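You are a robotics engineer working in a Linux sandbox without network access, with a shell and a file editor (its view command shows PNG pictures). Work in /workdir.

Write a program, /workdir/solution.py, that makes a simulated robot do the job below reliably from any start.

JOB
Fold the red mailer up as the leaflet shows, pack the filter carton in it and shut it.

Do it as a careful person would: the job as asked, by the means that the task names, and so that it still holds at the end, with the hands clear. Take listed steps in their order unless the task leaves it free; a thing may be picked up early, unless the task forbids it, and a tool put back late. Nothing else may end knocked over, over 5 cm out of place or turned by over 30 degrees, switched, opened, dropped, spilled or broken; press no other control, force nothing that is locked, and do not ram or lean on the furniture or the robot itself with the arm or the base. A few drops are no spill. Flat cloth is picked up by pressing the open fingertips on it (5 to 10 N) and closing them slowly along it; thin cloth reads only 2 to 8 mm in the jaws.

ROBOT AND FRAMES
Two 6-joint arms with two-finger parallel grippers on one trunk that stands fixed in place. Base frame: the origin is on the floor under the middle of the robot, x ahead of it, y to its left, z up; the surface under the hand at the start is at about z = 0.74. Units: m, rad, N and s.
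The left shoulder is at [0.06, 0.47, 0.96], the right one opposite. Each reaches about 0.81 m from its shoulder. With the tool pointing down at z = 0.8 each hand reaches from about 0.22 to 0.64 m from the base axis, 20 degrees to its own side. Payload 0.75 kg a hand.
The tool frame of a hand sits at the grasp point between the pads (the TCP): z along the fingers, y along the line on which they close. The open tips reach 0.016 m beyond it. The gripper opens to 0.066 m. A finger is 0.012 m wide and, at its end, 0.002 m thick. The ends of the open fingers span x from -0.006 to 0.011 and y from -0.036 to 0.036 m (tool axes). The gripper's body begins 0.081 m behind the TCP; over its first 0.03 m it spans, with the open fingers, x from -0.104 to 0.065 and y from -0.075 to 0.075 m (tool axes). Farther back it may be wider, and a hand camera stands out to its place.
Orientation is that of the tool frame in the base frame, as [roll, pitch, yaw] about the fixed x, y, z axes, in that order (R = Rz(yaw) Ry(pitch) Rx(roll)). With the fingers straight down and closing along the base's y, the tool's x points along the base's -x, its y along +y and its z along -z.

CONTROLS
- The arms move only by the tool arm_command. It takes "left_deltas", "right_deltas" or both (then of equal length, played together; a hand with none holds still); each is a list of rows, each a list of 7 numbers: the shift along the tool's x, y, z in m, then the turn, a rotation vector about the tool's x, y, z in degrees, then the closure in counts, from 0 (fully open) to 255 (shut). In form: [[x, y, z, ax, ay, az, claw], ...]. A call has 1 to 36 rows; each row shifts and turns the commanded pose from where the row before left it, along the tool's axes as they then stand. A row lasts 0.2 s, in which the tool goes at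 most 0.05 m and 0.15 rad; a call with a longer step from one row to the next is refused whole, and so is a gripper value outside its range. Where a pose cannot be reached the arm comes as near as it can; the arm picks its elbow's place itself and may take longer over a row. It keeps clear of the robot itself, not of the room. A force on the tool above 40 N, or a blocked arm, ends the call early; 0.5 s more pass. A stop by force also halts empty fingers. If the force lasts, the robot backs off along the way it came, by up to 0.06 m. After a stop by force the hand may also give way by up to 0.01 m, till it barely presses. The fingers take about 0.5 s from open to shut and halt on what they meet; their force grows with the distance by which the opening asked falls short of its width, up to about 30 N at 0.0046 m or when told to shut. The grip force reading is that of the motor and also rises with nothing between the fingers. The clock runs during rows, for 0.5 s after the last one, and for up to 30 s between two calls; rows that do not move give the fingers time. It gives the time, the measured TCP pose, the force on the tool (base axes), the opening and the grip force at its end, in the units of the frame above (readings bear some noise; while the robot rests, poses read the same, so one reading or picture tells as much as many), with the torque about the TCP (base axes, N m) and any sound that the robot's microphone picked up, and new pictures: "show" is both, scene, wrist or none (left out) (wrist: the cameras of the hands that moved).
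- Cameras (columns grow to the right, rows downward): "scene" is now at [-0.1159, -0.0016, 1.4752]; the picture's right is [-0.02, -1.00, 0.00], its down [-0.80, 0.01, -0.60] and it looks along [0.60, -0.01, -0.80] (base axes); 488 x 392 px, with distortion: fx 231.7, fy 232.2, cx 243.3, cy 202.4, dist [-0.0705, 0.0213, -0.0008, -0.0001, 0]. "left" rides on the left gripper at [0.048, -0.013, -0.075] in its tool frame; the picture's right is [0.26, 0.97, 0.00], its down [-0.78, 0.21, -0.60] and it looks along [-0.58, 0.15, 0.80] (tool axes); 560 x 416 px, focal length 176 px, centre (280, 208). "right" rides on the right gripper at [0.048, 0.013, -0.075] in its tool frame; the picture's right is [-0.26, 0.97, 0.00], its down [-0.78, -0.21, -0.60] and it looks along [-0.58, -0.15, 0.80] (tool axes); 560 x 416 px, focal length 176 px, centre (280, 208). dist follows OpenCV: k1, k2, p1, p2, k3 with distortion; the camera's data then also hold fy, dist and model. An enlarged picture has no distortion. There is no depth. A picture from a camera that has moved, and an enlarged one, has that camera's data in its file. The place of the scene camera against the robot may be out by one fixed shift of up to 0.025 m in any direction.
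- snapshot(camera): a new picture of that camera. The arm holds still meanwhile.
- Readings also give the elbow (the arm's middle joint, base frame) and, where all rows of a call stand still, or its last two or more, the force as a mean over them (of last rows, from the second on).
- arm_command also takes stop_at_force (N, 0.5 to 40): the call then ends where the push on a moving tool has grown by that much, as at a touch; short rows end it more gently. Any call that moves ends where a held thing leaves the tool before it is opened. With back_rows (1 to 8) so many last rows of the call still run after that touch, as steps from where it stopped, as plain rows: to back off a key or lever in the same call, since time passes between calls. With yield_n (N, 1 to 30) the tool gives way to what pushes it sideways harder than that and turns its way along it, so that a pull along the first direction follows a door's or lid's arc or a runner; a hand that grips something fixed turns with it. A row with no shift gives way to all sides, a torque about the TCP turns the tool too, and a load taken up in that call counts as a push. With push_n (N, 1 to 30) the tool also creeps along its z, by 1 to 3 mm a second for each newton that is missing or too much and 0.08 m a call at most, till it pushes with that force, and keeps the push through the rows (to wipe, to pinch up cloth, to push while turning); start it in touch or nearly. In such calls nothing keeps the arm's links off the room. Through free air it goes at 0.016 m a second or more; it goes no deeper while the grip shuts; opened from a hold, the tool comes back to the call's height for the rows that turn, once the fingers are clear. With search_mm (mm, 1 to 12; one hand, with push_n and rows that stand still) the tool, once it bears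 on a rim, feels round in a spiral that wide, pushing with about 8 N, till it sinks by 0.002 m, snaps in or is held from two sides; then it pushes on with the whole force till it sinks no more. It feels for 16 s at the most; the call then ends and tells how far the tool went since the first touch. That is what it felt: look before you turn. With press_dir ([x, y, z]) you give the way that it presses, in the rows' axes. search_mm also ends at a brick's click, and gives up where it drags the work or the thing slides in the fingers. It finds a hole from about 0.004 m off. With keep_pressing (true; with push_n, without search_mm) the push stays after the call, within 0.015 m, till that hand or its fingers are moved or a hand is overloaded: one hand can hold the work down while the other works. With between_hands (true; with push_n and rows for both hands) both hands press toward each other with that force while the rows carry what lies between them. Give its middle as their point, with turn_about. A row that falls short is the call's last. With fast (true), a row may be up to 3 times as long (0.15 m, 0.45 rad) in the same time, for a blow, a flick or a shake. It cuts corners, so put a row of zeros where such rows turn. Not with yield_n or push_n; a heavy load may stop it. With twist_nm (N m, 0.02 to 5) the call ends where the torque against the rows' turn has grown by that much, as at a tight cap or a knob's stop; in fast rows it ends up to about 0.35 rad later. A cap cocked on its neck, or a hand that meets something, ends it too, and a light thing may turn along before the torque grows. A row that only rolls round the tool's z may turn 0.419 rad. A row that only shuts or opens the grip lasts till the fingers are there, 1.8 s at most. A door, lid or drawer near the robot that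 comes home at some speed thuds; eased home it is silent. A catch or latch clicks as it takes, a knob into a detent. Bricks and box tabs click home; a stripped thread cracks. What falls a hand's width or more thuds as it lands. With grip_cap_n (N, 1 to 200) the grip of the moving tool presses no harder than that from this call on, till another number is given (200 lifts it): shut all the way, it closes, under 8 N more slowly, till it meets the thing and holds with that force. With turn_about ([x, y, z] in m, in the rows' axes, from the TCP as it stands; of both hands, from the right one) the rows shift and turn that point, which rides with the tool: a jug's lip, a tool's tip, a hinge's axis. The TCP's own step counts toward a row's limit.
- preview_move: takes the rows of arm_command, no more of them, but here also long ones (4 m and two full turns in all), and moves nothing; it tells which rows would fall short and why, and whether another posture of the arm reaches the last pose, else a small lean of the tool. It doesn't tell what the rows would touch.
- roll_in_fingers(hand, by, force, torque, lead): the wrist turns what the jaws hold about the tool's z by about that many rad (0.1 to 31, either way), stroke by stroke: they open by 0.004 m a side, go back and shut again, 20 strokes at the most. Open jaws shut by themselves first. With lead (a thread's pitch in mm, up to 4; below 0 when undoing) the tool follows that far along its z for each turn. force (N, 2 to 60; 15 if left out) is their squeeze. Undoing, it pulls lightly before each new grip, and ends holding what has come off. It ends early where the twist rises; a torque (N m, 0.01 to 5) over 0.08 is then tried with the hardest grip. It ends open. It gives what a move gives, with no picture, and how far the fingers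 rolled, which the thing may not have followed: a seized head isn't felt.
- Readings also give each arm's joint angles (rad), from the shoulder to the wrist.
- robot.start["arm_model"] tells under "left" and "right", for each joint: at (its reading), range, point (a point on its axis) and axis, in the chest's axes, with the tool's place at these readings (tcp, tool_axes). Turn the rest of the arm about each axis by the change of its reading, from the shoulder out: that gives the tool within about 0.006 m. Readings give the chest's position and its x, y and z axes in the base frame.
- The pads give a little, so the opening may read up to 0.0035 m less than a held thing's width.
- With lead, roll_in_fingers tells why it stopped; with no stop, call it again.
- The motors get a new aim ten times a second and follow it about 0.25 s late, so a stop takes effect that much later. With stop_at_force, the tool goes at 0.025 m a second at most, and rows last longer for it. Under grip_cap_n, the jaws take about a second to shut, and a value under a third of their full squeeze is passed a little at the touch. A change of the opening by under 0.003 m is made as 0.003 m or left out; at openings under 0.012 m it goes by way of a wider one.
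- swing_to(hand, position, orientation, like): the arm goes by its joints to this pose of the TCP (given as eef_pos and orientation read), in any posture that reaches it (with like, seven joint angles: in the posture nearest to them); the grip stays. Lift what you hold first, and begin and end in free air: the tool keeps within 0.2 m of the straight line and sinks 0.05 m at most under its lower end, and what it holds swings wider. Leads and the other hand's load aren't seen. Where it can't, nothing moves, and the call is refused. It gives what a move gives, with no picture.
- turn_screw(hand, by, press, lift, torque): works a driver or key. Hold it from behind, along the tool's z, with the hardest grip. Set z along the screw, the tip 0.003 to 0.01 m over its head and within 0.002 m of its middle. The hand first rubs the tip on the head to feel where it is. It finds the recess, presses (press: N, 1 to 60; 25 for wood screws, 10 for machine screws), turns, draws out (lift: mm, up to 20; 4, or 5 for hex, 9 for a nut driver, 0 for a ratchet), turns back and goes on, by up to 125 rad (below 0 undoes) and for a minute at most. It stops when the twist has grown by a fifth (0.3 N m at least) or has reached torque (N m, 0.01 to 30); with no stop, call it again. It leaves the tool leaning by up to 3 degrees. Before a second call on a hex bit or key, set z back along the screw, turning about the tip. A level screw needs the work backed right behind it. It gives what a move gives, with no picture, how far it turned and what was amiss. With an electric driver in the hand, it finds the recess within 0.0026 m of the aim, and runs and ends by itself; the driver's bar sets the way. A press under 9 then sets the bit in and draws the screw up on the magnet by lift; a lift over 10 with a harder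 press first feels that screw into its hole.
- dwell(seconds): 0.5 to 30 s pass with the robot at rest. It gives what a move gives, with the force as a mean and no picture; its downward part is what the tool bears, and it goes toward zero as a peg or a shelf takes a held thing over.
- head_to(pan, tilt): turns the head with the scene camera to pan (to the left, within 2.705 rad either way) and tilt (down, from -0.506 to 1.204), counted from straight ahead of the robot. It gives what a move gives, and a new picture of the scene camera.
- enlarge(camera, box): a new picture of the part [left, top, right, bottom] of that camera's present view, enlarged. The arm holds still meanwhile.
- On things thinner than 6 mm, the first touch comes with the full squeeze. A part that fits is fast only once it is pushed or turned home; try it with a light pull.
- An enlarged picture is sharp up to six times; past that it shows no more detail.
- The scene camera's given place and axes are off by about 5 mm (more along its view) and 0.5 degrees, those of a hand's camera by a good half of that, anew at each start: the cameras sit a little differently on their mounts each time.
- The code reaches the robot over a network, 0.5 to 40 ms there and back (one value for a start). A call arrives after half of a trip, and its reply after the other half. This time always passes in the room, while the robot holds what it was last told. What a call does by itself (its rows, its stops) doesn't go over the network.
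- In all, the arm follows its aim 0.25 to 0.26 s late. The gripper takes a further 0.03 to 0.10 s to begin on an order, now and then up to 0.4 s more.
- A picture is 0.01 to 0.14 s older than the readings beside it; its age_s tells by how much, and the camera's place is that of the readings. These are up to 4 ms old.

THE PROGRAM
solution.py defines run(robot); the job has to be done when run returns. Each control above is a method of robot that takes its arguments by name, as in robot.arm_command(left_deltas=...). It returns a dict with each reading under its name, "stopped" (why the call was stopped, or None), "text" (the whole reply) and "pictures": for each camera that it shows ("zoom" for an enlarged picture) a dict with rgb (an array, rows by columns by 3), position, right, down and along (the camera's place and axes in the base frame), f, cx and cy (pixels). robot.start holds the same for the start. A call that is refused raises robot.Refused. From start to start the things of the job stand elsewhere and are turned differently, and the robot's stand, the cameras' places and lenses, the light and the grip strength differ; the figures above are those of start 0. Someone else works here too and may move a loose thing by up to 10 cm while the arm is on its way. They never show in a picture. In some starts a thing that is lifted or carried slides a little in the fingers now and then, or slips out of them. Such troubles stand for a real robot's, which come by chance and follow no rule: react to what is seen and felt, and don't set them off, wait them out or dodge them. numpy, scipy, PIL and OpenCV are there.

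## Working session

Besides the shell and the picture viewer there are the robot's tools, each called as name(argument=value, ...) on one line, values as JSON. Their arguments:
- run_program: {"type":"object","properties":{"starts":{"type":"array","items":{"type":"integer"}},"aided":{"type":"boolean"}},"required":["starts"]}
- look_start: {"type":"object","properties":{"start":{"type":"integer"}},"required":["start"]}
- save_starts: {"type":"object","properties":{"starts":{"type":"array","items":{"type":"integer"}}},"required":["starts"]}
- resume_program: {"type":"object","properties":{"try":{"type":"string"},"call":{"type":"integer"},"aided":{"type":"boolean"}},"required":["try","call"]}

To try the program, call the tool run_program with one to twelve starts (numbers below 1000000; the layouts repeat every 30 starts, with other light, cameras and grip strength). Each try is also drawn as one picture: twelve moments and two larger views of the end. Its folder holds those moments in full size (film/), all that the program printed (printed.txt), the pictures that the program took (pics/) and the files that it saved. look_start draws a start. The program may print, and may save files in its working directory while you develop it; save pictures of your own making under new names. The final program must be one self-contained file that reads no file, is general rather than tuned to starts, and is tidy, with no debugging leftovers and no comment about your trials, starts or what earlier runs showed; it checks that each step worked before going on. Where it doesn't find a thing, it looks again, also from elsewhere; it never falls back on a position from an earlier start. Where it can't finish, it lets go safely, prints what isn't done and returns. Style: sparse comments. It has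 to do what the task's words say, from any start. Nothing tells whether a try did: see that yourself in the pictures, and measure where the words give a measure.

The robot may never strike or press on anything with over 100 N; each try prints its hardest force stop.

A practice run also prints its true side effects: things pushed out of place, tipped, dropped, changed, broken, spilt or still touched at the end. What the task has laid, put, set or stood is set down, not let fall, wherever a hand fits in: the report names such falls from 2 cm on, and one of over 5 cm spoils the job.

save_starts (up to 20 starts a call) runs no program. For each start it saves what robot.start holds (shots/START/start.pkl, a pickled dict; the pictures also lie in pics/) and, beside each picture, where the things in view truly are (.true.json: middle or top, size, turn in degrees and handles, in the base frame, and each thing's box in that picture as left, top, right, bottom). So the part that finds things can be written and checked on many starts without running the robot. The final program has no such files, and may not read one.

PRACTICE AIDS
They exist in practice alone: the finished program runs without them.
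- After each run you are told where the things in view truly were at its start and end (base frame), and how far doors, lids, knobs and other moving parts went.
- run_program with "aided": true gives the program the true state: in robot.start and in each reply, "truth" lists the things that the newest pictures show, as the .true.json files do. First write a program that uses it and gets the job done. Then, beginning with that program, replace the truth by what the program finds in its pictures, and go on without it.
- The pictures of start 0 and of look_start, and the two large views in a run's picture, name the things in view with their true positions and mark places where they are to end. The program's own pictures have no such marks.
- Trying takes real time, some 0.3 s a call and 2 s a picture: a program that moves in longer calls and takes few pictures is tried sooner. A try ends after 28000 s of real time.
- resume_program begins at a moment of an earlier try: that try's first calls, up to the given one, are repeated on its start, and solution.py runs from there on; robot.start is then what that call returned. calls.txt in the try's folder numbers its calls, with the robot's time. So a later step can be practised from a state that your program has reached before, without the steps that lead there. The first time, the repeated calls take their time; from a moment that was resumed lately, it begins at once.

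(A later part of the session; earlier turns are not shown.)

```bash
cd /workdir && ls && wc -l src/* && cat build.py x.sh && cat src/a_base.py src/b_arm.py
```

```text
build.py
dev
geo.py
pics
runs
shots
solution.py
src
src_v1
src_v2
start0
x.sh
  103 src/a_base.py
  275 src/b_arm.py
  113 src/c_model.py
  320 src/d_vision.py
  208 src/e_bench.py
  143 src/g_hands.py
  198 src/h_walls.py
  146 src/i_lid.py
  131 src/j_job.py
 1637 total
import sys,glob,base64,zlib,pickle
src=''.join(open(f).read() for f in sorted(glob.glob('/workdir/src/*.py')))
if len(sys.argv)>1:
    src+=open('/workdir/dev/devlib.py').read()+open(sys.argv[1]).read()
    raw=open(sys.argv[2],'rb').read() if len(sys.argv)>2 else b''
    src+='\nSTATE=%r\n'%base64.b64encode(raw).decode()
    if raw: print('resume at call',pickle.loads(zlib.decompress(raw))[2])
compile(src,'solution.py','exec'); open('/workdir/solution.py','w').write(src)
#!/bin/bash
# x.sh dev/xN.py [ck]
cd /workdir; cat dev/xlib.py $1 > /tmp/x.py; python3 build.py /tmp/x.py $2
"""Folds the red mailer, packs the filter carton in it and shuts it.

Lengths are in mm. Joint angles are in rad, all other angles in degrees.
The mailer's frame has its origin under the middle of the floor, x along the
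long side and y toward the lid.
"""
import re
from collections import namedtuple
from functools import cached_property

import cv2
import numpy as np
from scipy import ndimage
from scipy.optimize import least_squares
from scipy.spatial import cKDTree
from scipy.spatial.transform import Rotation

TABLE = 740.0
EX, EY, EZ = np.eye(3)


class Failure(Exception):
    """A step could not be done."""


def vec(*values):
    return np.array(values, float)


def unit(v):
    return np.asarray(v, float) / np.linalg.norm(v)


def sin(deg):
    return np.sin(np.radians(deg))


def cos(deg):
    return np.cos(np.radians(deg))


def wrap(deg):
    return (deg + 180.0) % 360.0 - 180.0


def turn(rotvec):
    return cv2.Rodrigues(np.array(rotvec, float))[0]


def about(axis, deg):
    return turn(unit(axis) * np.radians(deg))


def rotvec_of(R):
    return Rotation.from_matrix(R).as_rotvec()


class Pose:
    """A rigid transform."""

    def __init__(self, p=(0, 0, 0), R=np.eye(3)):
        self.p, self.R = np.array(p, float), np.array(R, float)

    def __matmul__(self, other):
        return Pose(self.p + self.R @ other.p, self.R @ other.R)

    def __call__(self, points):
        return np.asarray(points, float) @ self.R.T + self.p

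    def inv(self):
        return Pose(-self.R.T @ self.p, self.R.T)

    def moved(self, shift):
        return Pose(self.p + shift, self.R)

    def toward(self, other, part):
        step = turn(part * rotvec_of(self.R.T @ other.R))
        return Pose(self.p + part * (other.p - self.p), self.R @ step)

    def twist(self):
        return np.r_[self.p, rotvec_of(self.R)]

    @property
    def yaw(self):
        return np.degrees(np.arctan2(self.R[1, 0], self.R[0, 0]))


def small_pose(twist):
    return Pose(twist[:3], turn(twist[3:]))


def on_table(x, y, yaw):
    return Pose((x, y, TABLE), about(EZ, yaw))


def axes(along, closing):
    """The hand's axes for fingers that point along one direction and close along another."""
    z = unit(along)
    y = unit(closing - z * np.dot(closing, z))
    return np.column_stack([np.cross(y, z), y, z])


DOWN = axes(-EZ, EY)


# ---------------------------------------------------------------- the arms

UPPER_ARM = vec(59.5, 0, 300)
FOREARM, WRIST_TO_TCP = 300.0, 199.7
TIP = Pose((3.5, 0, 16))  # midway between the ends of the fingers
OPEN = 66.0
STIFFNESS = vec(150, 330, 280, 30, 90, 15)  # N m / rad
DROOP = np.radians([0, 0.2, 0.12, 0.6, 0.2, 1.4])  # per N m of gravity
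PLAY = np.radians([0.19, 0.47, 0.43, 0.16, 0.24, 0.18])  # half the band in which friction holds a joint
PLAY_PER_LOAD = np.radians([0, 0.087, 0, 0, 0, 0])
ROW_TIME, MAX_ROWS = 0.2, 36
READY = vec(0, 0, 1.5, 0, 1.5, 0)


def block(*spans, step=12.0):
    """Points on the faces of a box."""
    ticks = [np.linspace(a, b, max(2, int((b - a) / step) + 2)) for a, b in spans]
    grid = np.stack(np.meshgrid(*ticks), -1).reshape(-1, 3)
    return grid[np.any((grid == grid.min(0)) | (grid == grid.max(0)), axis=1)]


# The hand's shape, counted from the fingertips.
PALM = np.concatenate([block((-29, 22), (-75, 75), (-127, -97)), block((-108, -29), (-21, 21), (-156, -97)),
                       block((27, 62), (-25, 25), (-116, -81)), block((-29, 22), (-30, 30), (-230, -127), step=20)])
FINGER = np.array([(x, y, -back) for back, e in ((b, min(b, 70)) for b in range(0, 98, 6))
                   for x in np.linspace(-4.8 - 0.31 * e, 4.9 + 0.2 * e, 3) for y in (0, 2 + 0.4 * e)])

# A point of a path: the pose of the fingertips, their opening and the force they exert.
Way = namedtuple("Way", "pose gap push", defaults=(None, (0, 0, 0)))


class Arm:
    """One arm: its kinematics, its calibration and what its motors were last told."""

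    def __init__(self, name, start):
        self.name = name
        self.sign = 1 if name == "right" else -1
        model = start["arm_model"][name]
        self.shoulder = 1000 * (vec(*model["point"][1]) + start["chest position"])
        self.limits = np.delete(model["range"], 2, axis=0)
        self.stand, self.offsets, self.hand, self.lens = Pose(), np.zeros(6), TIP, None
        self.gap, self.push = OPEN, np.zeros(3)
        self.read(start)
        self.lose_aim()

    def chain(self, q):
        """The joints' axes, a point on each, and the TCP, as the motors count them."""
        spin = EZ * self.sign
        R, joint_axes, frames = np.eye(3), [], []
        for axis, angle in zip((spin, EY, EY, spin, EY, spin), q):
            joint_axes.append(R @ axis)
            R = R @ turn(axis * angle)
            frames.append(R)
        elbow = self.shoulder + frames[1] @ UPPER_ARM
        wrist = elbow + frames[2][:, 2] * FOREARM
        points = [self.shoulder, self.shoulder, elbow, wrist, wrist, wrist]
        return np.array(joint_axes), np.array(points), Pose(wrist + R[:, 2] * WRIST_TO_TCP, R)

    def forward(self, q):
        return self.chain(q)[2]

    def inverse(self, tcp, near, flips=(1, -1)):
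        w = tcp.p - tcp.R[:, 2] * WRIST_TO_TCP - self.shoulder
        upper, bend = np.linalg.norm(UPPER_ARM), np.arctan2(UPPER_ARM[0], UPPER_ARM[2])
        elbow = np.arccos(np.clip((w @ w - upper**2 - FOREARM**2) / (2 * upper * FOREARM), -1, 1))
        heading = np.arctan2(w[1], w[0])
        lean = np.arctan2(np.hypot(w[0], w[1]), w[2])
        lean -= np.arctan2(FOREARM * np.sin(elbow), upper + FOREARM * np.cos(elbow))
        M = (turn(EZ * heading) @ turn(EY * (lean + elbow))).T @ tcp.R
        options = []
        for flip in flips:
            q = vec(self.sign * heading, lean - bend, elbow + bend,
                    self.sign * np.arctan2(flip * M[1, 2], flip * M[0, 2]),
                    flip * np.arccos(np.clip(M[2, 2], -1, 1)),
                    self.sign * np.arctan2(flip * M[2, 1], -flip * M[2, 0]))
            options.append(near + (q - near + np.pi) % (2 * np.pi) - np.pi)
        return min(options, key=lambda q: np.abs(q - near).sum())

    def flange(self, q):
        return self.stand @ self.forward(q + self.offsets)

    def joints_for(self, pose, near=READY):
        tcp = self.stand.inv() @ pose @ self.hand.inv()
        return self.inverse(tcp, near + self.offsets, (1,)) - self.offsets

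    def hull(self, q, gap):
        """Points on the fingers, and points on the rest of the hand and on the forearm."""
        _, points, tcp = self.chain(q + self.offsets)
        hand = self.stand @ tcp @ self.hand
        forearm = np.linspace(points[3], points[2], 12)[:, None] + 25 * np.r_[np.eye(3), -np.eye(3)]
        fingers = np.concatenate([(FINGER + EY * gap / 2) * (1, s, 1) for s in (-1, 1)])
        return hand(fingers), np.concatenate([hand(PALM), self.stand(forearm.reshape(-1, 3))])

    def margin(self, q):
        """How far the joints are from their ends and from a straight elbow."""
        return min((q - self.limits[:, 0]).min(), (self.limits[:, 1] - q).min(), q[2] - 0.22)

    @property
    def pose(self):
        return self.flange(self.q) @ self.hand

    def sag(self, q):
        """How far gravity draws each joint from its aim, and the joint's play."""
        joint_axes, points, tcp = self.chain(q)
        shoulder, elbow, wrist = points[1:4]
        masses = ((1, 0.80, shoulder + 0.68 * (elbow - shoulder)),
                  (2, 0.73, elbow + 0.62 * (wrist - elbow)),
                  (5, 0.76, tcp((-12, 0, -110))))
        torque = np.zeros(6)
        for last, mass, centre in masses:
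            lever = np.cross(joint_axes, centre - points)[:last + 1, 2]
            torque[:last + 1] -= 9.8e-3 * mass * lever
        return DROOP * torque, PLAY + PLAY_PER_LOAD * np.abs(torque)

    def aim_for(self, q, direction, push):
        """The aim that takes the joints to q, moving in the given directions and exerting a force."""
        droop, play = self.sag(q)
        joint_axes, points, tcp = self.chain(q)
        torque = 1e-3 * np.cross(joint_axes, tcp(TIP.p) - points) @ push
        return q - droop + direction * play + torque / STIFFNESS

    def read(self, reply):
        rough = np.delete(reply[self.name + "_joint angles"], 2)
        R = Rotation.from_euler("xyz", reply[self.name + "_orientation"]).as_matrix()
        self.tcp = Pose(1000 * vec(*reply[self.name + "_eef_pos"]), R)
        self.q = self.inverse(self.tcp, rough)
        self.width = 1000 * reply[self.name + "_width"]

    def lose_aim(self):
        """Start afresh from the measured pose where the commanded one isn't known."""
        self.aim = self.q - self.sag(self.q)[0]
        self.direction, self.push, self.doubt = np.zeros(6), np.zeros(3), 1.0
        self.goal = self.q.copy()

    def expected(self, q, aims):
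        """Where the joints come to rest in free air after these aims."""
        for aim in aims:
            droop, play = self.sag(q)
            q = np.clip(q, aim + droop - play, aim + droop + play)
        return q


def between(route, step):
    return [a + (b - a) * k / count for a, b in zip(route, route[1:])
            for count in [int(np.abs(b - a).max() / step) + 1] for k in range(1, count + 1)]


class Rig:
    """Moves the arms along paths, making up for their sag and friction."""

    carrying, sounds = False, []

    def __init__(self, robot):
        self.robot = robot
        self.left, self.right = Arm("left", robot.start), Arm("right", robot.start)
        self.arms = (self.left, self.right)
        self.reply, self.sounds = robot.start, []

    def other(self, arm):
        return self.left if arm is self.right else self.right

    def take(self, reply):
        self.reply = reply
        self.sounds = self.sounds + re.findall(r"\w+", str(reply.get("heard", "")))
        for arm in self.arms:
            arm.read(reply)
        return reply

    def move(self, paths, speed=120.0, free=False, **options):
        """Plays one path for each given arm, point by point in step with each other.

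        With free, the hands touch nothing heavy, so the miss at the end tells about the aim.
        """
        steps = {arm: [] for arm in paths}
        last = {arm: Way(arm.flange(arm.goal) @ arm.hand, arm.gap, arm.push) for arm in paths}
        for k in range(max(map(len, paths.values()))):
            ways = {arm: path[min(k, len(path) - 1)] for arm, path in paths.items()}
            count = max(self.rows_between(last[arm].pose, ways[arm].pose, speed) for arm in paths)
            for arm, way in ways.items():
                way = Way(way.pose, last[arm].gap if way.gap is None else way.gap, vec(*way.push))
                for part in np.arange(1, count + 1) / count:
                    near = steps[arm][-1][0] if steps[arm] else arm.goal
                    q = arm.joints_for(last[arm].pose.toward(way.pose, part), near)
                    steps[arm].append((q, way.gap, last[arm].push + part * (way.push - last[arm].push)))
                last[arm] = way
        return self.play(steps, free, lead=speed < 100, **options)

    def swing(self, arm, route, speed=0.7, **options):
        """Takes an arm through free air from one set of joints to the next."""
        joints = between([arm.goal, *route], speed * ROW_TIME) + route[-1:] * (3 if "show" in options else 0)
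        return self.play({arm: [(q, arm.gap, np.zeros(3)) for q in joints]}, True, **options)

    @staticmethod
    def rows_between(a, b, speed):
        angle = np.linalg.norm(rotvec_of(a.R.T @ b.R))
        by_turn = angle / min(0.12, speed * ROW_TIME / 110)
        return int(max(np.linalg.norm(b.p - a.p) / (speed * ROW_TIME), by_turn) - 1e-6) + 1

    def play(self, steps, free, lead=False, **options):
        for arm, path in steps.items():
            if min(arm.margin(q) for q, _, _ in path) < 0.03:
                raise Failure(f"the {arm.name} arm cannot reach where it has to go")
        rows = {arm: [] for arm in steps}
        now = {arm: (arm.goal, arm.direction, arm.gap, arm.push) for arm in steps}
        for k in range(len(next(iter(steps.values())))):
            turned = {arm: np.where(np.abs(path[k][0] - now[arm][0]) > 4e-4,
                                    np.sign(path[k][0] - now[arm][0]), now[arm][1]) for arm, path in steps.items()}
            # Joints that reverse first take up their play, while the hand stands still.
            if lead and any(np.any((turned[a] != now[a][1])[1:3] & (np.abs(steps[a][k][0] - now[a][0])[1:3] > 3e-3))
                            for a in steps):
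                for arm, (q, _, gap, push) in now.items():
                    rows[arm].append((arm.aim_for(q, turned[arm], push), gap))
            for arm, path in steps.items():
                q, gap, push = path[k]
                rows[arm].append((arm.aim_for(q, turned[arm], push), gap))
                now[arm] = (q, turned[arm], gap, push)
        expected = {arm: arm.expected(arm.q, [aim for aim, _ in rows[arm]]) for arm in steps}
        for arm, state in now.items():
            arm.goal, arm.direction, arm.gap, arm.push = state
        self.send(rows, options)
        for arm in steps:
            if free and not arm.push.any():
                miss = arm.q - expected[arm]
                arm.aim = arm.aim + arm.doubt * miss
                arm.doubt = max(0.35, 0.7 * arm.doubt)
        return self.reply

    def send(self, rows, options):
        deltas, source = {arm: [] for arm in rows}, []
        for k in range(len(next(iter(rows.values())))):
            spans = {arm: (arm.forward(arm.aim), arm.forward(path[k][0])) for arm, path in rows.items()}
            twists = [(a.inv() @ b).twist() for a, b in spans.values()]
            parts = int(max(max(np.linalg.norm(t[:3]) / 48, np.linalg.norm(t[3:]) / 0.145) for t in twists)) + 1
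            source += [k] * parts
            for arm, (a, b) in spans.items():
                arm.aim, gap = rows[arm][k]
                claw = float(np.clip(255 * (1 - gap / OPEN), 0, 255))
                for i in range(parts):
                    t = (a.toward(b, i / parts).inv() @ a.toward(b, (i + 1) / parts)).twist()
                    deltas[arm].append([*map(float, t[:3] / 1000), *map(float, np.degrees(t[3:])), claw])
        for first in range(0, len(source), MAX_ROWS):
            call = {arm.name + "_deltas": d[first:first + MAX_ROWS] for arm, d in deltas.items()}
            extra = {k: v for k, v in options.items() if k != "show" or first + MAX_ROWS >= len(source)}
            reply = self.take(self.robot.arm_command(**call, **extra))
            short = [f"{key}: {reply[key]}" for key in reply if " hand " in key and "row" in str(reply[key])]
            # A flap that slides out between the fingers ends the call too, and that does no harm.
            slid = re.search(r"row (\d+).*left the tool", reply["stopped"] or "")
            if slid and not self.carrying:
                for arm in rows:
                    arm.aim, arm.doubt = arm.q - arm.sag(arm.q)[0], 1.0
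                k = source[min(first + int(slid.group(1)), len(source)) - 1]
                return self.send({arm: path[k:] for arm, path in rows.items()}, options)
            if reply["stopped"] or short:
                for arm in self.arms:
                    if reply["stopped"] or any(text.startswith(arm.name) for text in short):
                        arm.lose_aim()
                raise Stopped(reply["stopped"] or short[0])

    def settle(self, arms, within=1.2, tries=3):
        """Corrects the hands in free air till they are where their paths ended."""
        for _ in range(tries):
            off = [arm for arm in arms
                   if np.linalg.norm(arm.pose.p - (arm.flange(arm.goal) @ arm.hand).p) > within]
            if not off:
                return
            steps = {arm: [(arm.goal, arm.gap, np.zeros(3))] for arm in off}
            for arm in off:
                arm.goal = np.where(np.abs(arm.q - arm.goal) > 1.2e-3, arm.q, arm.goal)
            self.play(steps, True)


class Stopped(Failure):
    """The robot ended a move early."""
```

```bash
cd /workdir && cat src/c_model.py src/d_vision.py
```

```text
# ---------------------------------------------------------------- the mailer

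CARD = 2.7  # thickness
HALF_X, HALF_Y, WALL = 88.4, 51.5, 53.0
CARTON = vec(50, 100, 28)

# A panel as it lies in the flat blank: the point and the axis of its crease, and its corners.
# cuts lists the sides, by their first corner, that are the blank's outline, slits those cut within it.
Panel = namedtuple("Panel", "parent pivot axis corners cuts slits", defaults=((),))


def symmetric(half):
    return half + [(-x, y) for x, y in reversed(half)]


def blank():
    panels = {
        "floor": Panel(None, None, None, symmetric([(88.4, -51.5), (88.4, 51.5)]), ()),
        "front": Panel("floor", (0, -51.5), -EX, symmetric([(8, -96), (11, -104.5), (85.6, -104.5), (85.6, -51.5)]),
                       (1, 5), (0, 6, 7)),
        "back": Panel("floor", (0, 51.5), EX, symmetric([(85.6, 51.5), (85.6, 104.6)]), ()),
        "lid": Panel("back", (0, 104.6), EX, symmetric([(77.7, 104.6), (77.7, 204.3)]), ()),
        "tuck": Panel("lid", (0, 204.3), EX,
                      symmetric([(72.4, 204.3), (72.4, 227.3), (71, 236.3), (66.5, 244), (59, 249.4), (50, 250.8)]),
                      tuple(range(11))),
    }
    ear = [(85, 54.7), (128.8, 54.8), (132.4, 58.4), (132.4, 86.7), (107.4, 101), (85, 102.3)]
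    wing = [(77, 107.3), (88.2, 110.1), (99.7, 117.9), (110.8, 131.7), (120.9, 148.6), (120.9, 182), (77, 197.6)]
    for s in (-1, 1):
        sided = {
            "front ear": ("front", 85, [(x, -y) for x, y in ear], (1, 2, 3, 4), (0,)),
            "back ear": ("back", 85, ear, (1, 2, 3, 4), (0,)),
            "outer": ("floor", 88.4, [(88.4, -52.7), (141.4, -52.7), (141.4, 52.7), (88.4, 52.7)], (), (0, 2)),
            "top": (("outer", s), 141.4, [(141.4, -48.7), (148.2, -48.4), (148.2, 48.4), (141.4, 48.7)], (0, 2)),
            "inner": (("top", s), 148.2,
                      [(148.2, -48.4), (199.3, -45.7), (199.3, -12), (199.3, 12), (199.3, 45.7), (148.2, 48.4)],
                      (0, 1, 3, 4)),
            "wing": ("lid", 77, wing, tuple(range(6))),
        }
        for name, (parent, x, corners, *sides) in sided.items():
            panels[name, s] = Panel(parent, (s * x, 0), -s * EY, [(s * a, b) for a, b in corners], *sides)
    return panels


PANELS = blank()
CREASES = [name for name in PANELS if name != "floor"]


def placed(angles):
    """Where each panel's flat coordinates lie in the mailer's frame, z = 0 in the middle of the card."""
    frames = {}
    for name, panel in PANELS.items():
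        if panel.parent is None:
            frames[name] = Pose((0, 0, CARD / 2))
        else:
            R, pivot = turn(panel.axis * np.radians(angles.get(name, 0.0))), vec(*panel.pivot, 0)
            frames[name] = frames[panel.parent] @ Pose(pivot - R @ pivot, R)
    return frames


def rim(name, sides, spacing=3.0):
    """Points along sides of a panel, each with a point further along and one further out."""
    corners = np.c_[PANELS[name].corners, np.zeros(len(PANELS[name].corners))]
    out = []
    for i in sides:
        a, b = corners[i], corners[(i + 1) % len(corners)]
        along = unit(b - a)
        outward = np.cross(along, EZ)
        outward *= np.sign(outward @ ((a + b) / 2 - corners.mean(0)))
        count = max(1, int(np.linalg.norm(b - a) / spacing))
        for part in (np.arange(count) + 0.5) / count:
            p = a + part * (b - a)
            out.append([p, p + along, p + outward])
    return np.array(out).reshape(-1, 3, 3)


def face(name, spacing):
    """Points all over a panel."""
    corners = np.float32(PANELS[name].corners)
    grid = block(*zip(corners.min(0), corners.max(0)), (0, 0), step=spacing)
    inside = [cv2.pointPolygonTest(corners, (x, y), True) > -0.1 for x, y, _ in grid]
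    return np.concatenate([np.unique(grid[inside], axis=0), np.c_[corners, np.zeros(len(corners))]])


def facets(corners, thickness, cuts=()):
    """The faces of a slab, as corners and outward normal, and whether each is a cut edge."""
    flat, lift = np.c_[corners, np.zeros(len(corners))], EZ * thickness / 2
    out = [(flat + lift, EZ, False), (flat - lift, -EZ, False)]
    for i, (a, b) in enumerate(zip(flat, np.roll(flat, -1, 0))):
        normal = unit(np.cross(b - a, EZ))
        normal *= np.sign(normal @ (a - flat.mean(0)))
        out.append((np.array([a + lift, b + lift, b - lift, a - lift]), normal, i in cuts))
    return out


FACES = {name: face(name, 6.0) for name in PANELS}
FACETS = {name: facets(panel.corners, CARD, panel.cuts + panel.slits) for name, panel in PANELS.items()}
RIMS = {name: np.concatenate([rim(name, range(len(panel.corners))) + EZ * z for z in (-CARD / 2, CARD / 2)])
        for name, panel in PANELS.items()}
FLAT_RIM = np.concatenate([rim(name, panel.cuts) for name, panel in PANELS.items()]) + EZ * CARD


def finger_rim():
    """The outlines of the open fingers' ends as a hand's camera sees them, in the tool's frame."""
    out = []
    for s in (-1, 1):
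        for a, b, outward in (((-1.3, 33, 16), (8.4, 33, 16), EZ), ((-1.3, 33, 16), (-8, 34.7, -4), -EX),
                              ((8.4, 35.3, 16), (12.6, 43.5, -4), EX + s * EY)):
            a, b = vec(*a) * (1, s, 1), vec(*b) * (1, s, 1)
            out += [[p, p + unit(b - a), p + outward] for p in np.linspace(a, b, 12)[2:-2]]
    return np.array(out)


# ---------------------------------------------------------------- pictures

class View:
    """A picture without distortion, and the camera that took it."""

    def __init__(self, picture, pose=None):
        self.rgb = cv2.GaussianBlur(picture["rgb"].astype(np.float32), (0, 0), 0.7)
        self.red = self.rgb[..., 0] - 1.25 * self.rgb[..., 1]
        self.f, self.centre = picture["f"], vec(picture["cx"], picture["cy"]) - 0.5
        R = Rotation.from_matrix(np.column_stack([picture[k] for k in ("right", "down", "along")])).as_matrix()
        self.told = Pose(1000 * vec(*picture["position"]), R)
        self.pose = pose or self.told

    def pixels(self, local):
        return self.centre + self.f * local[..., :2] / np.maximum(local[..., 2:], 1.0)

    def project(self, points):
        return self.pixels(self.pose.inv()(points))

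    @staticmethod
    def sample(image, uv):
        return ndimage.map_coordinates(image, [uv[..., 1], uv[..., 0]], order=1, cval=np.nan)

    def from_above(self, xs, ys, z):
        grid = np.stack([*np.meshgrid(xs, ys), np.full((len(ys), len(xs)), z)], -1)
        uv = self.project(grid).astype(np.float32)
        return cv2.remap(self.rgb, uv[..., 0], uv[..., 1], cv2.INTER_LINEAR)

    def steps(self, image, uv, normals, reach):
        """How much an image falls at each half pixel along the normals, and how bright it is to either side."""
        line = uv[:, None] + np.arange(-reach - 3, reach + 3.1, 0.5)[:, None] * normals[:, None]
        values, light = self.sample(image, line), np.nan_to_num(self.sample(self.rgb[..., 0], line))
        return np.nan_to_num(values[:, 5:-7] - values[:, 7:-5]), light[:, :-12], light[:, 12:]

    @cached_property
    def evidence(self):
        """From 1 for red card to -1 for anything else that is bright; 0 where the black robot is in the way."""
        r, g = self.rgb[..., 0], self.rgb[..., 1]
        red = (r > 1.75 * g) & (r > 20)
        if not red.any():
            return np.zeros(red.shape, np.float32)
        hue = g / np.maximum(r, 1)
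        return np.clip((1.55 - hue / np.median(hue[red])) / 0.3, -1, 1) * (red | (r > 0.55 * np.median(r[red])))

    @cached_property
    def bench(self):
        """The colour of the wood."""
        wood = self.rgb[(self.rgb[..., 0] < 1.6 * self.rgb[..., 1]) & (self.rgb[..., 2] < 0.85 * self.rgb[..., 1])]
        return np.median(wood[wood[:, 0] > 0.6 * np.percentile(wood[:, 0], 90)], axis=0) if len(wood) else np.ones(3)

    def carton_edges(self, uv, normals, reach):
        return self.steps(self.rgb[..., 2] - self.rgb[..., 0] * self.bench[2] / self.bench[0], uv, normals, reach)[0]

    def card_edges(self, uv, normals, reach):
        fall, inside, outside = self.steps(self.red, uv, normals, reach)
        return fall * (outside > 0.7 * inside)  # a black finger in front of the card makes no edge

    def fold_edges(self, uv, normals, reach):
        return self.steps(self.red, uv, normals, reach)[0]

    def finger_edges(self, uv, normals, reach):
        return self.steps(-self.rgb[..., 0], uv, normals, reach)[0]


def outward_normals(uv):
    along = uv[:, 1] - uv[:, 0]
    normals = np.c_[along[:, 1], -along[:, 0]]
    normals /= np.maximum(np.linalg.norm(normals, axis=1, keepdims=True), 1e-9)
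    return normals * np.where(((uv[:, 2] - uv[:, 0]) * normals).sum(1) < 0, -1, 1)[:, None]


def strongest(profiles, reach):
    """The offset in pixels and the height of each profile's peak."""
    i, k = np.arange(len(profiles)), np.clip(profiles.argmax(1), 1, profiles.shape[1] - 2)
    a, b, c = profiles[i, k - 1], profiles[i, k], profiles[i, k + 1]
    return 0.5 * (k + np.clip(0.5 * (a - c) / np.minimum(a - 2 * b + c, -1e-6), -1, 1)) - reach, b


Fit = namedtuple("Fit", "x hits information")


def fit_edges(view, edges, model, spread, reaches, start=None):
    """Finds the x for which model(x), rim points in the camera's frame, lies on the picture's edges."""
    spread = np.asarray(spread, float)
    x = np.zeros(len(spread)) if start is None else np.array(start, float)
    for reach in reaches:
        local = model(x)
        uv = view.pixels(local)
        normals = outward_normals(uv)
        offset, height = strongest(edges(uv[:, 0], normals, reach), reach)
        seen = (height > max(4.0, 0.25 * np.percentile(height, 90))) & (local[:, 0, 2] > 20)
        J = np.stack([((view.pixels(model(x + d)[:, 0]) - uv[:, 0]) * normals).sum(1) / d.sum()
                      for d in np.diag(spread * 1e-3)], 1)
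        step, scale = np.zeros(len(x)), max(reach / 6, 0.5)
        for _ in range(8):
            weight = seen / (1 + ((offset - J @ step) / scale) ** 2) / scale**2
            information = J.T @ (J * weight[:, None])
            step = np.linalg.solve(information + np.diag(spread**-2), J.T @ (weight * offset) - x / spread**2)
        x = x + step
    return Fit(x, seen & (np.abs(offset - J @ step) < 1.0), information)


def wood_or_red(rgb):
    """1 for red card, -1 for the bench and other bright things, 0 for what is dark or unseen."""
    r, g = rgb[..., 0], rgb[..., 1]
    red = (r > 1.75 * g) & (r > 30)
    bright = ~red & (r > 0.7 * np.median(r[red])) if red.any() else ~red
    return red.astype(np.float32) - bright


def shadow(angles, pose, eye, origin, cell, size):
    """The mailer's outline as it is seen from the eye against the bench."""
    mask = np.zeros((size, size), np.uint8)
    for name, frame in placed(angles).items():
        corners = (pose @ frame)(np.c_[PANELS[name].corners, np.zeros(len(PANELS[name].corners))])
        flat = eye + (corners - eye) * ((TABLE - eye[2]) / (corners[:, 2:] - eye[2]))
        cv2.fillPoly(mask, [np.round(((flat[:, :2] - origin) / cell + size // 2) * 8).astype(np.int32)], 1, shift=3)
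    return mask


def search_mailer(view, angles, around, yaws, reach):
    """The pose on the bench at which the mailer's outline covers the red best, and how well."""
    cell, size = 3.0, 201
    half = size // 2 + int(reach / cell)
    ticks = np.arange(-half, half + 1) * cell
    ground = wood_or_red(view.from_above(around[0] + ticks, around[1] + ticks, TABLE))
    best = (-np.inf, None)
    for yaw in yaws:
        mask = shadow(angles, on_table(*around[:2], yaw), view.pose.p, around[:2], cell, size)
        border = cv2.dilate(mask, np.ones((9, 9), np.uint8)) - mask
        scores = cv2.matchTemplate(ground, mask.astype(np.float32) - border, cv2.TM_CCORR)
        _, score, _, at = cv2.minMaxLoc(scores)
        shift = (vec(*at) - int(reach / cell)) * cell
        best = max(best, (score / mask.sum(), on_table(*(around[:2] + shift), yaw)), key=lambda b: b[0])
    return best


def camera_from_blank(view, mailer, spread, reaches):
    """The camera's pose from the outline of the flat blank."""
    local = (view.pose.inv() @ mailer)(FLAT_RIM)
    fit = fit_edges(view, view.card_edges, lambda x: small_pose(x).inv()(local), spread, reaches)
    return view.pose @ small_pose(fit.x), fit


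def blank_from_camera(view, mailer, reaches):
    def model(x):
        return (view.pose.inv() @ mailer @ Pose((x[0], x[1], 0), about(EZ, x[2])))(FLAT_RIM)

    fit = fit_edges(view, view.card_edges, model, (20, 20, 10), reaches)
    return mailer @ Pose((*fit.x[:2], 0), about(EZ, fit.x[2])), fit


def fit_arm(arm, shots, mailer, mount):
    """Fits the arm's stand, its joint offsets and its camera's mount to pictures of the flat blank."""
    spread = np.r_[[15] * 3, np.radians([0.7] * 3), np.radians([1, 1, 1, 3, 3, 3]), [5] * 3, np.radians([1] * 3)]
    floor = np.diag(np.r_[[0.3] * 3, np.radians([0.06] * 3)] ** 2)

    def adopt(x):
        arm.stand = Pose(mailer.p) @ small_pose(x[:6]) @ Pose(-mailer.p)
        arm.offsets, arm.lens = x[6:12], mount @ small_pose(x[12:])

    def misses(x):
        adopt(x)
        return np.concatenate([w @ ((arm.flange(q) @ arm.lens).inv() @ seen).twist() for q, seen, w in found]
                              + [x / spread])

    x, found = np.zeros(18), []
    wide, narrow = (30, 30, 20, 20, 12, 8, 5, 3, 3), (12, 8, 5, 3, 3)
    for reaches in (wide, wide, narrow):
        adopt(x)
        found = []
        for q, view in shots:
            view.pose = arm.flange(q) @ arm.lens
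            seen, fit = camera_from_blank(view, mailer, np.r_[[15] * 3, np.radians([5] * 3)], reaches)
            if fit.hits.sum() > 100:
                cover = 4 * np.linalg.inv(fit.information + 1e-6 * np.eye(6)) + floor
                found.append((q, seen, np.linalg.cholesky(np.linalg.inv(cover)).T))
        if len(found) < 3:
            return False
        x = least_squares(misses, x, x_scale=spread, loss="soft_l1", max_nfev=25).x
    left_over = np.linalg.norm(misses(x)[:-18].reshape(-1, 6), axis=1)
    arm.quality = np.round(left_over, 1)
    return np.sum(left_over < 7) >= 6


def fit_fingers(arm, views, mount):
    """Finds the fingertips against the hand's camera."""
    view = views[0]
    view.rgb = np.median([v.rgb for v in views], axis=0)
    local, points = mount.inv(), finger_rim()
    fit = fit_edges(view, view.finger_edges, lambda x: local(points + x), [4] * 3, (12, 12, 8, 5, 3, 3))
    arm.hand = arm.lens @ local @ Pose(fit.x) @ TIP
    return fit.hits.mean() > 0.7


def render(view, pose, angles):
    """Where a camera would see the mailer's red faces, and the mailer's inverse depth, at twice the picture's size."""
    red, near = np.zeros((2, *(2 * n for n in view.red.shape)), np.float32)
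    for name, frame in placed(angles).items():
        local = view.pose.inv() @ pose @ frame
        for corners, normal, cut in FACETS[name]:
            corners, normal = local(corners), local.R @ normal
            uv = 2 * view.pixels(corners) + 0.5
            low, high = (np.clip(e, 0, red.shape[::-1]).astype(int) for e in (uv.min(0), uv.max(0) + 2))
            if normal @ corners[0] > -1 or np.any(high <= low):
                continue
            mask = cv2.fillPoly(np.zeros((high - low)[::-1], np.uint8), [np.int32((uv - low) * 16)], 1, shift=4)
            x, y = ((np.arange(low[k], high[k]) / 2 - 0.25 - view.centre[k]) / view.f for k in (0, 1))
            depth = (normal[0] * x + normal[1] * y[:, None] + normal[2]) / (normal @ corners[0])
            depth = np.minimum(depth, 1 / corners[:, 2].min())
            window = np.s_[low[1]:high[1], low[0]:high[0]]
            front = (mask > 0) & (depth > near[window])
            near[window][front], red[window][front] = depth[front], not cut
    return red, near


def visible_rims(view, pose, angles):
    """For each panel, the rim points at which the camera sees the red end, turned away from the red."""
    red, near = render(view, pose, angles)
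    found = {}
    for name, frame in placed(angles).items():
        local, points = view.pose.inv() @ pose @ frame, RIMS[name].copy()
        across = np.cross(points[:, 1] - points[:, 0], points[:, 0] - local.inv().p)
        across /= np.linalg.norm(across, axis=1, keepdims=True)
        points[:, 2] = points[:, 0] + across
        seen = local(points)
        uv = view.pixels(seen)
        line = uv[:, None, 0] + vec(-2.5, -1.2, 0, 1.2, 2.5)[:, None] * outward_normals(uv)[:, None]
        colour = view.sample(red, 2 * line + 0.5)
        step = colour[:, 1] - colour[:, 3]
        points[step < 0, 2] -= 2 * across[step < 0]
        in_front = view.sample(near, 2 * line[:, 2] + 0.5) < 1 / (seen[:, 0, 2] - 4)
        broad = np.where(step > 0, colour[:, 0], colour[:, 4]) > 0.8
        in_sight = np.abs(view.sample(view.evidence, line[:, ::4])).sum(1) > 0
        found[name] = points[in_front & broad & in_sight & (np.abs(step) > 0.8)]
    return found, red


def agreement(view, pose, angles):
    """How well the mailer's faces and edges explain the picture."""
    rims, red = visible_rims(view, pose, angles)
    uv = view.project(np.concatenate([(pose @ frame)(rims[name]) for name, frame in placed(angles).items()]))
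    heights = view.fold_edges(uv[:, 0], outward_normals(uv), 1).max(1, initial=0)
    edges = np.minimum(8 * heights / max(view.red[::4, ::4].max(), 1), 1) - 0.5
    return edges.sum() + 0.15 * (cv2.resize(red, None, fx=0.5, fy=0.5) * view.evidence).sum()


Sight = namedtuple("Sight", "score pose angles hits")


def best_of(sights):
    return max(sights, key=lambda sight: sight.score)


def fit_mailer(view, pose, angles, loose, reaches):
    """Fits the mailer's pose to a picture, and by a few degrees its loose creases."""
    def state(x):
        bent = {name: angles[name] + by for name, by in zip(loose, x[3:])}
        return pose @ Pose((x[0], x[1], 0), about(EZ, x[2])), {**angles, **bent}

    def model(x):
        there, bent = state(x)
        local = view.pose.inv() @ there
        return np.concatenate([(local @ frame)(rims[name]) for name, frame in placed(bent).items()])

    x = np.zeros(3 + len(loose))
    for reach in reaches:
        rims, _ = visible_rims(view, *state(x))
        if sum(map(len, rims.values())) < 30:
            return Sight(-np.inf, pose, angles, 0.0)
        x, hits, _ = fit_edges(view, view.fold_edges, model, [10, 10, 5] + [1.5] * len(loose), (reach,), x)
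    return Sight(agreement(view, *state(x)), *state(x), hits.mean())


def scan_crease(view, sight, crease, loose):
    """Tries a crease at all of its angles."""
    options = [{**sight.angles, crease: angle} for angle in np.arange(-6, 125, 3.0)]
    scores = np.array([agreement(view, sight.pose, angles) for angles in options])
    peaks = [k for k in np.argsort(-scores) if scores[k] == scores[max(k - 2, 0):k + 3].max()]
    return best_of([sight] + [fit_mailer(view, sight.pose, options[k], loose, (4, 3, 2)) for k in peaks[:3]])


def search_carton(view, around, reach, bottom=TABLE):
    """The pose at which the white carton with its red band fits best, and how well."""
    cell, half = 2.5, 38
    ticks = np.arange(-half - int(reach / cell), half + int(reach / cell) + 1) * cell
    r, g, b = view.from_above(around[0] + ticks, around[1] + ticks, bottom + CARTON[2]).transpose(2, 0, 1)
    red = r > 1.6 * g
    lit = red | (g > 0.5 * view.bench[1])
    white, red = (np.float32(lit * (2.0 * it - 1)) for it in (b > 1.2 * r * view.bench[2] / view.bench[0], red))
    cells = np.stack(np.meshgrid(*[np.arange(-half, half + 1) * cell] * 2), -1)
    foot = (view.pose.p - around)[:2] * CARTON[2] / (view.pose.p[2] - bottom)
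    out_of_reach = around[0] + ticks[half:-half] > 625
    best = (-np.inf, None)
    for yaw in np.arange(0, 360, 6):
        layers = np.array([(cells - foot * part) @ about(EZ, yaw)[:2, :2] for part in np.linspace(0, 1, 6)])
        beyond = (np.abs(layers) - CARTON[:2] / 2).max(-1)
        band, outside = (beyond[0] < 0) & (layers[0, ..., 1] > CARTON[1] / 2 - 17), beyond.min(0)
        body, band, ring = (np.float32(m / m.sum()) for m in ((outside < 0) & ~band, band, (outside > 0) & (outside < 10)))
        scores = cv2.matchTemplate(white, body - ring, cv2.TM_CCORR) + cv2.matchTemplate(red, band / 3, cv2.TM_CCORR)
        _, score, _, at = cv2.minMaxLoc(scores - 2 * out_of_reach)
        pose = Pose((*(around[:2] + ticks[half:][list(at)]), bottom), about(EZ, yaw))
        best = max(best, (score, pose), key=lambda found: found[0])
    return best


def fit_carton(view, pose):
    """Fits the carton's outline to a picture. Returns its pose and the share of the outline that was seen."""
    corners = block(*zip(CARTON * (-0.5, -0.5, 0), CARTON * (0.5, 0.5, 1)), step=200)
    ring = corners[cv2.convexHull(np.float32(view.project(pose(corners))), returnPoints=False)[:, 0]]
    points = np.array([[p, p + unit(b - a), 2 * p - corners.mean(0)] for a, b in zip(ring, np.roll(ring, 1, 0))
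                       for p in np.linspace(a, b, int(np.linalg.norm(b - a) / 3))[1:-1]])

    def moved(x):
        return pose @ Pose((x[0], x[1], 0), about(EZ, x[2]))

    fit = fit_edges(view, view.carton_edges, lambda x: (view.pose.inv() @ moved(x))(points), (4, 4, 3), (8, 5, 3, 3))
    return moved(fit.x), fit.hits.mean()
```

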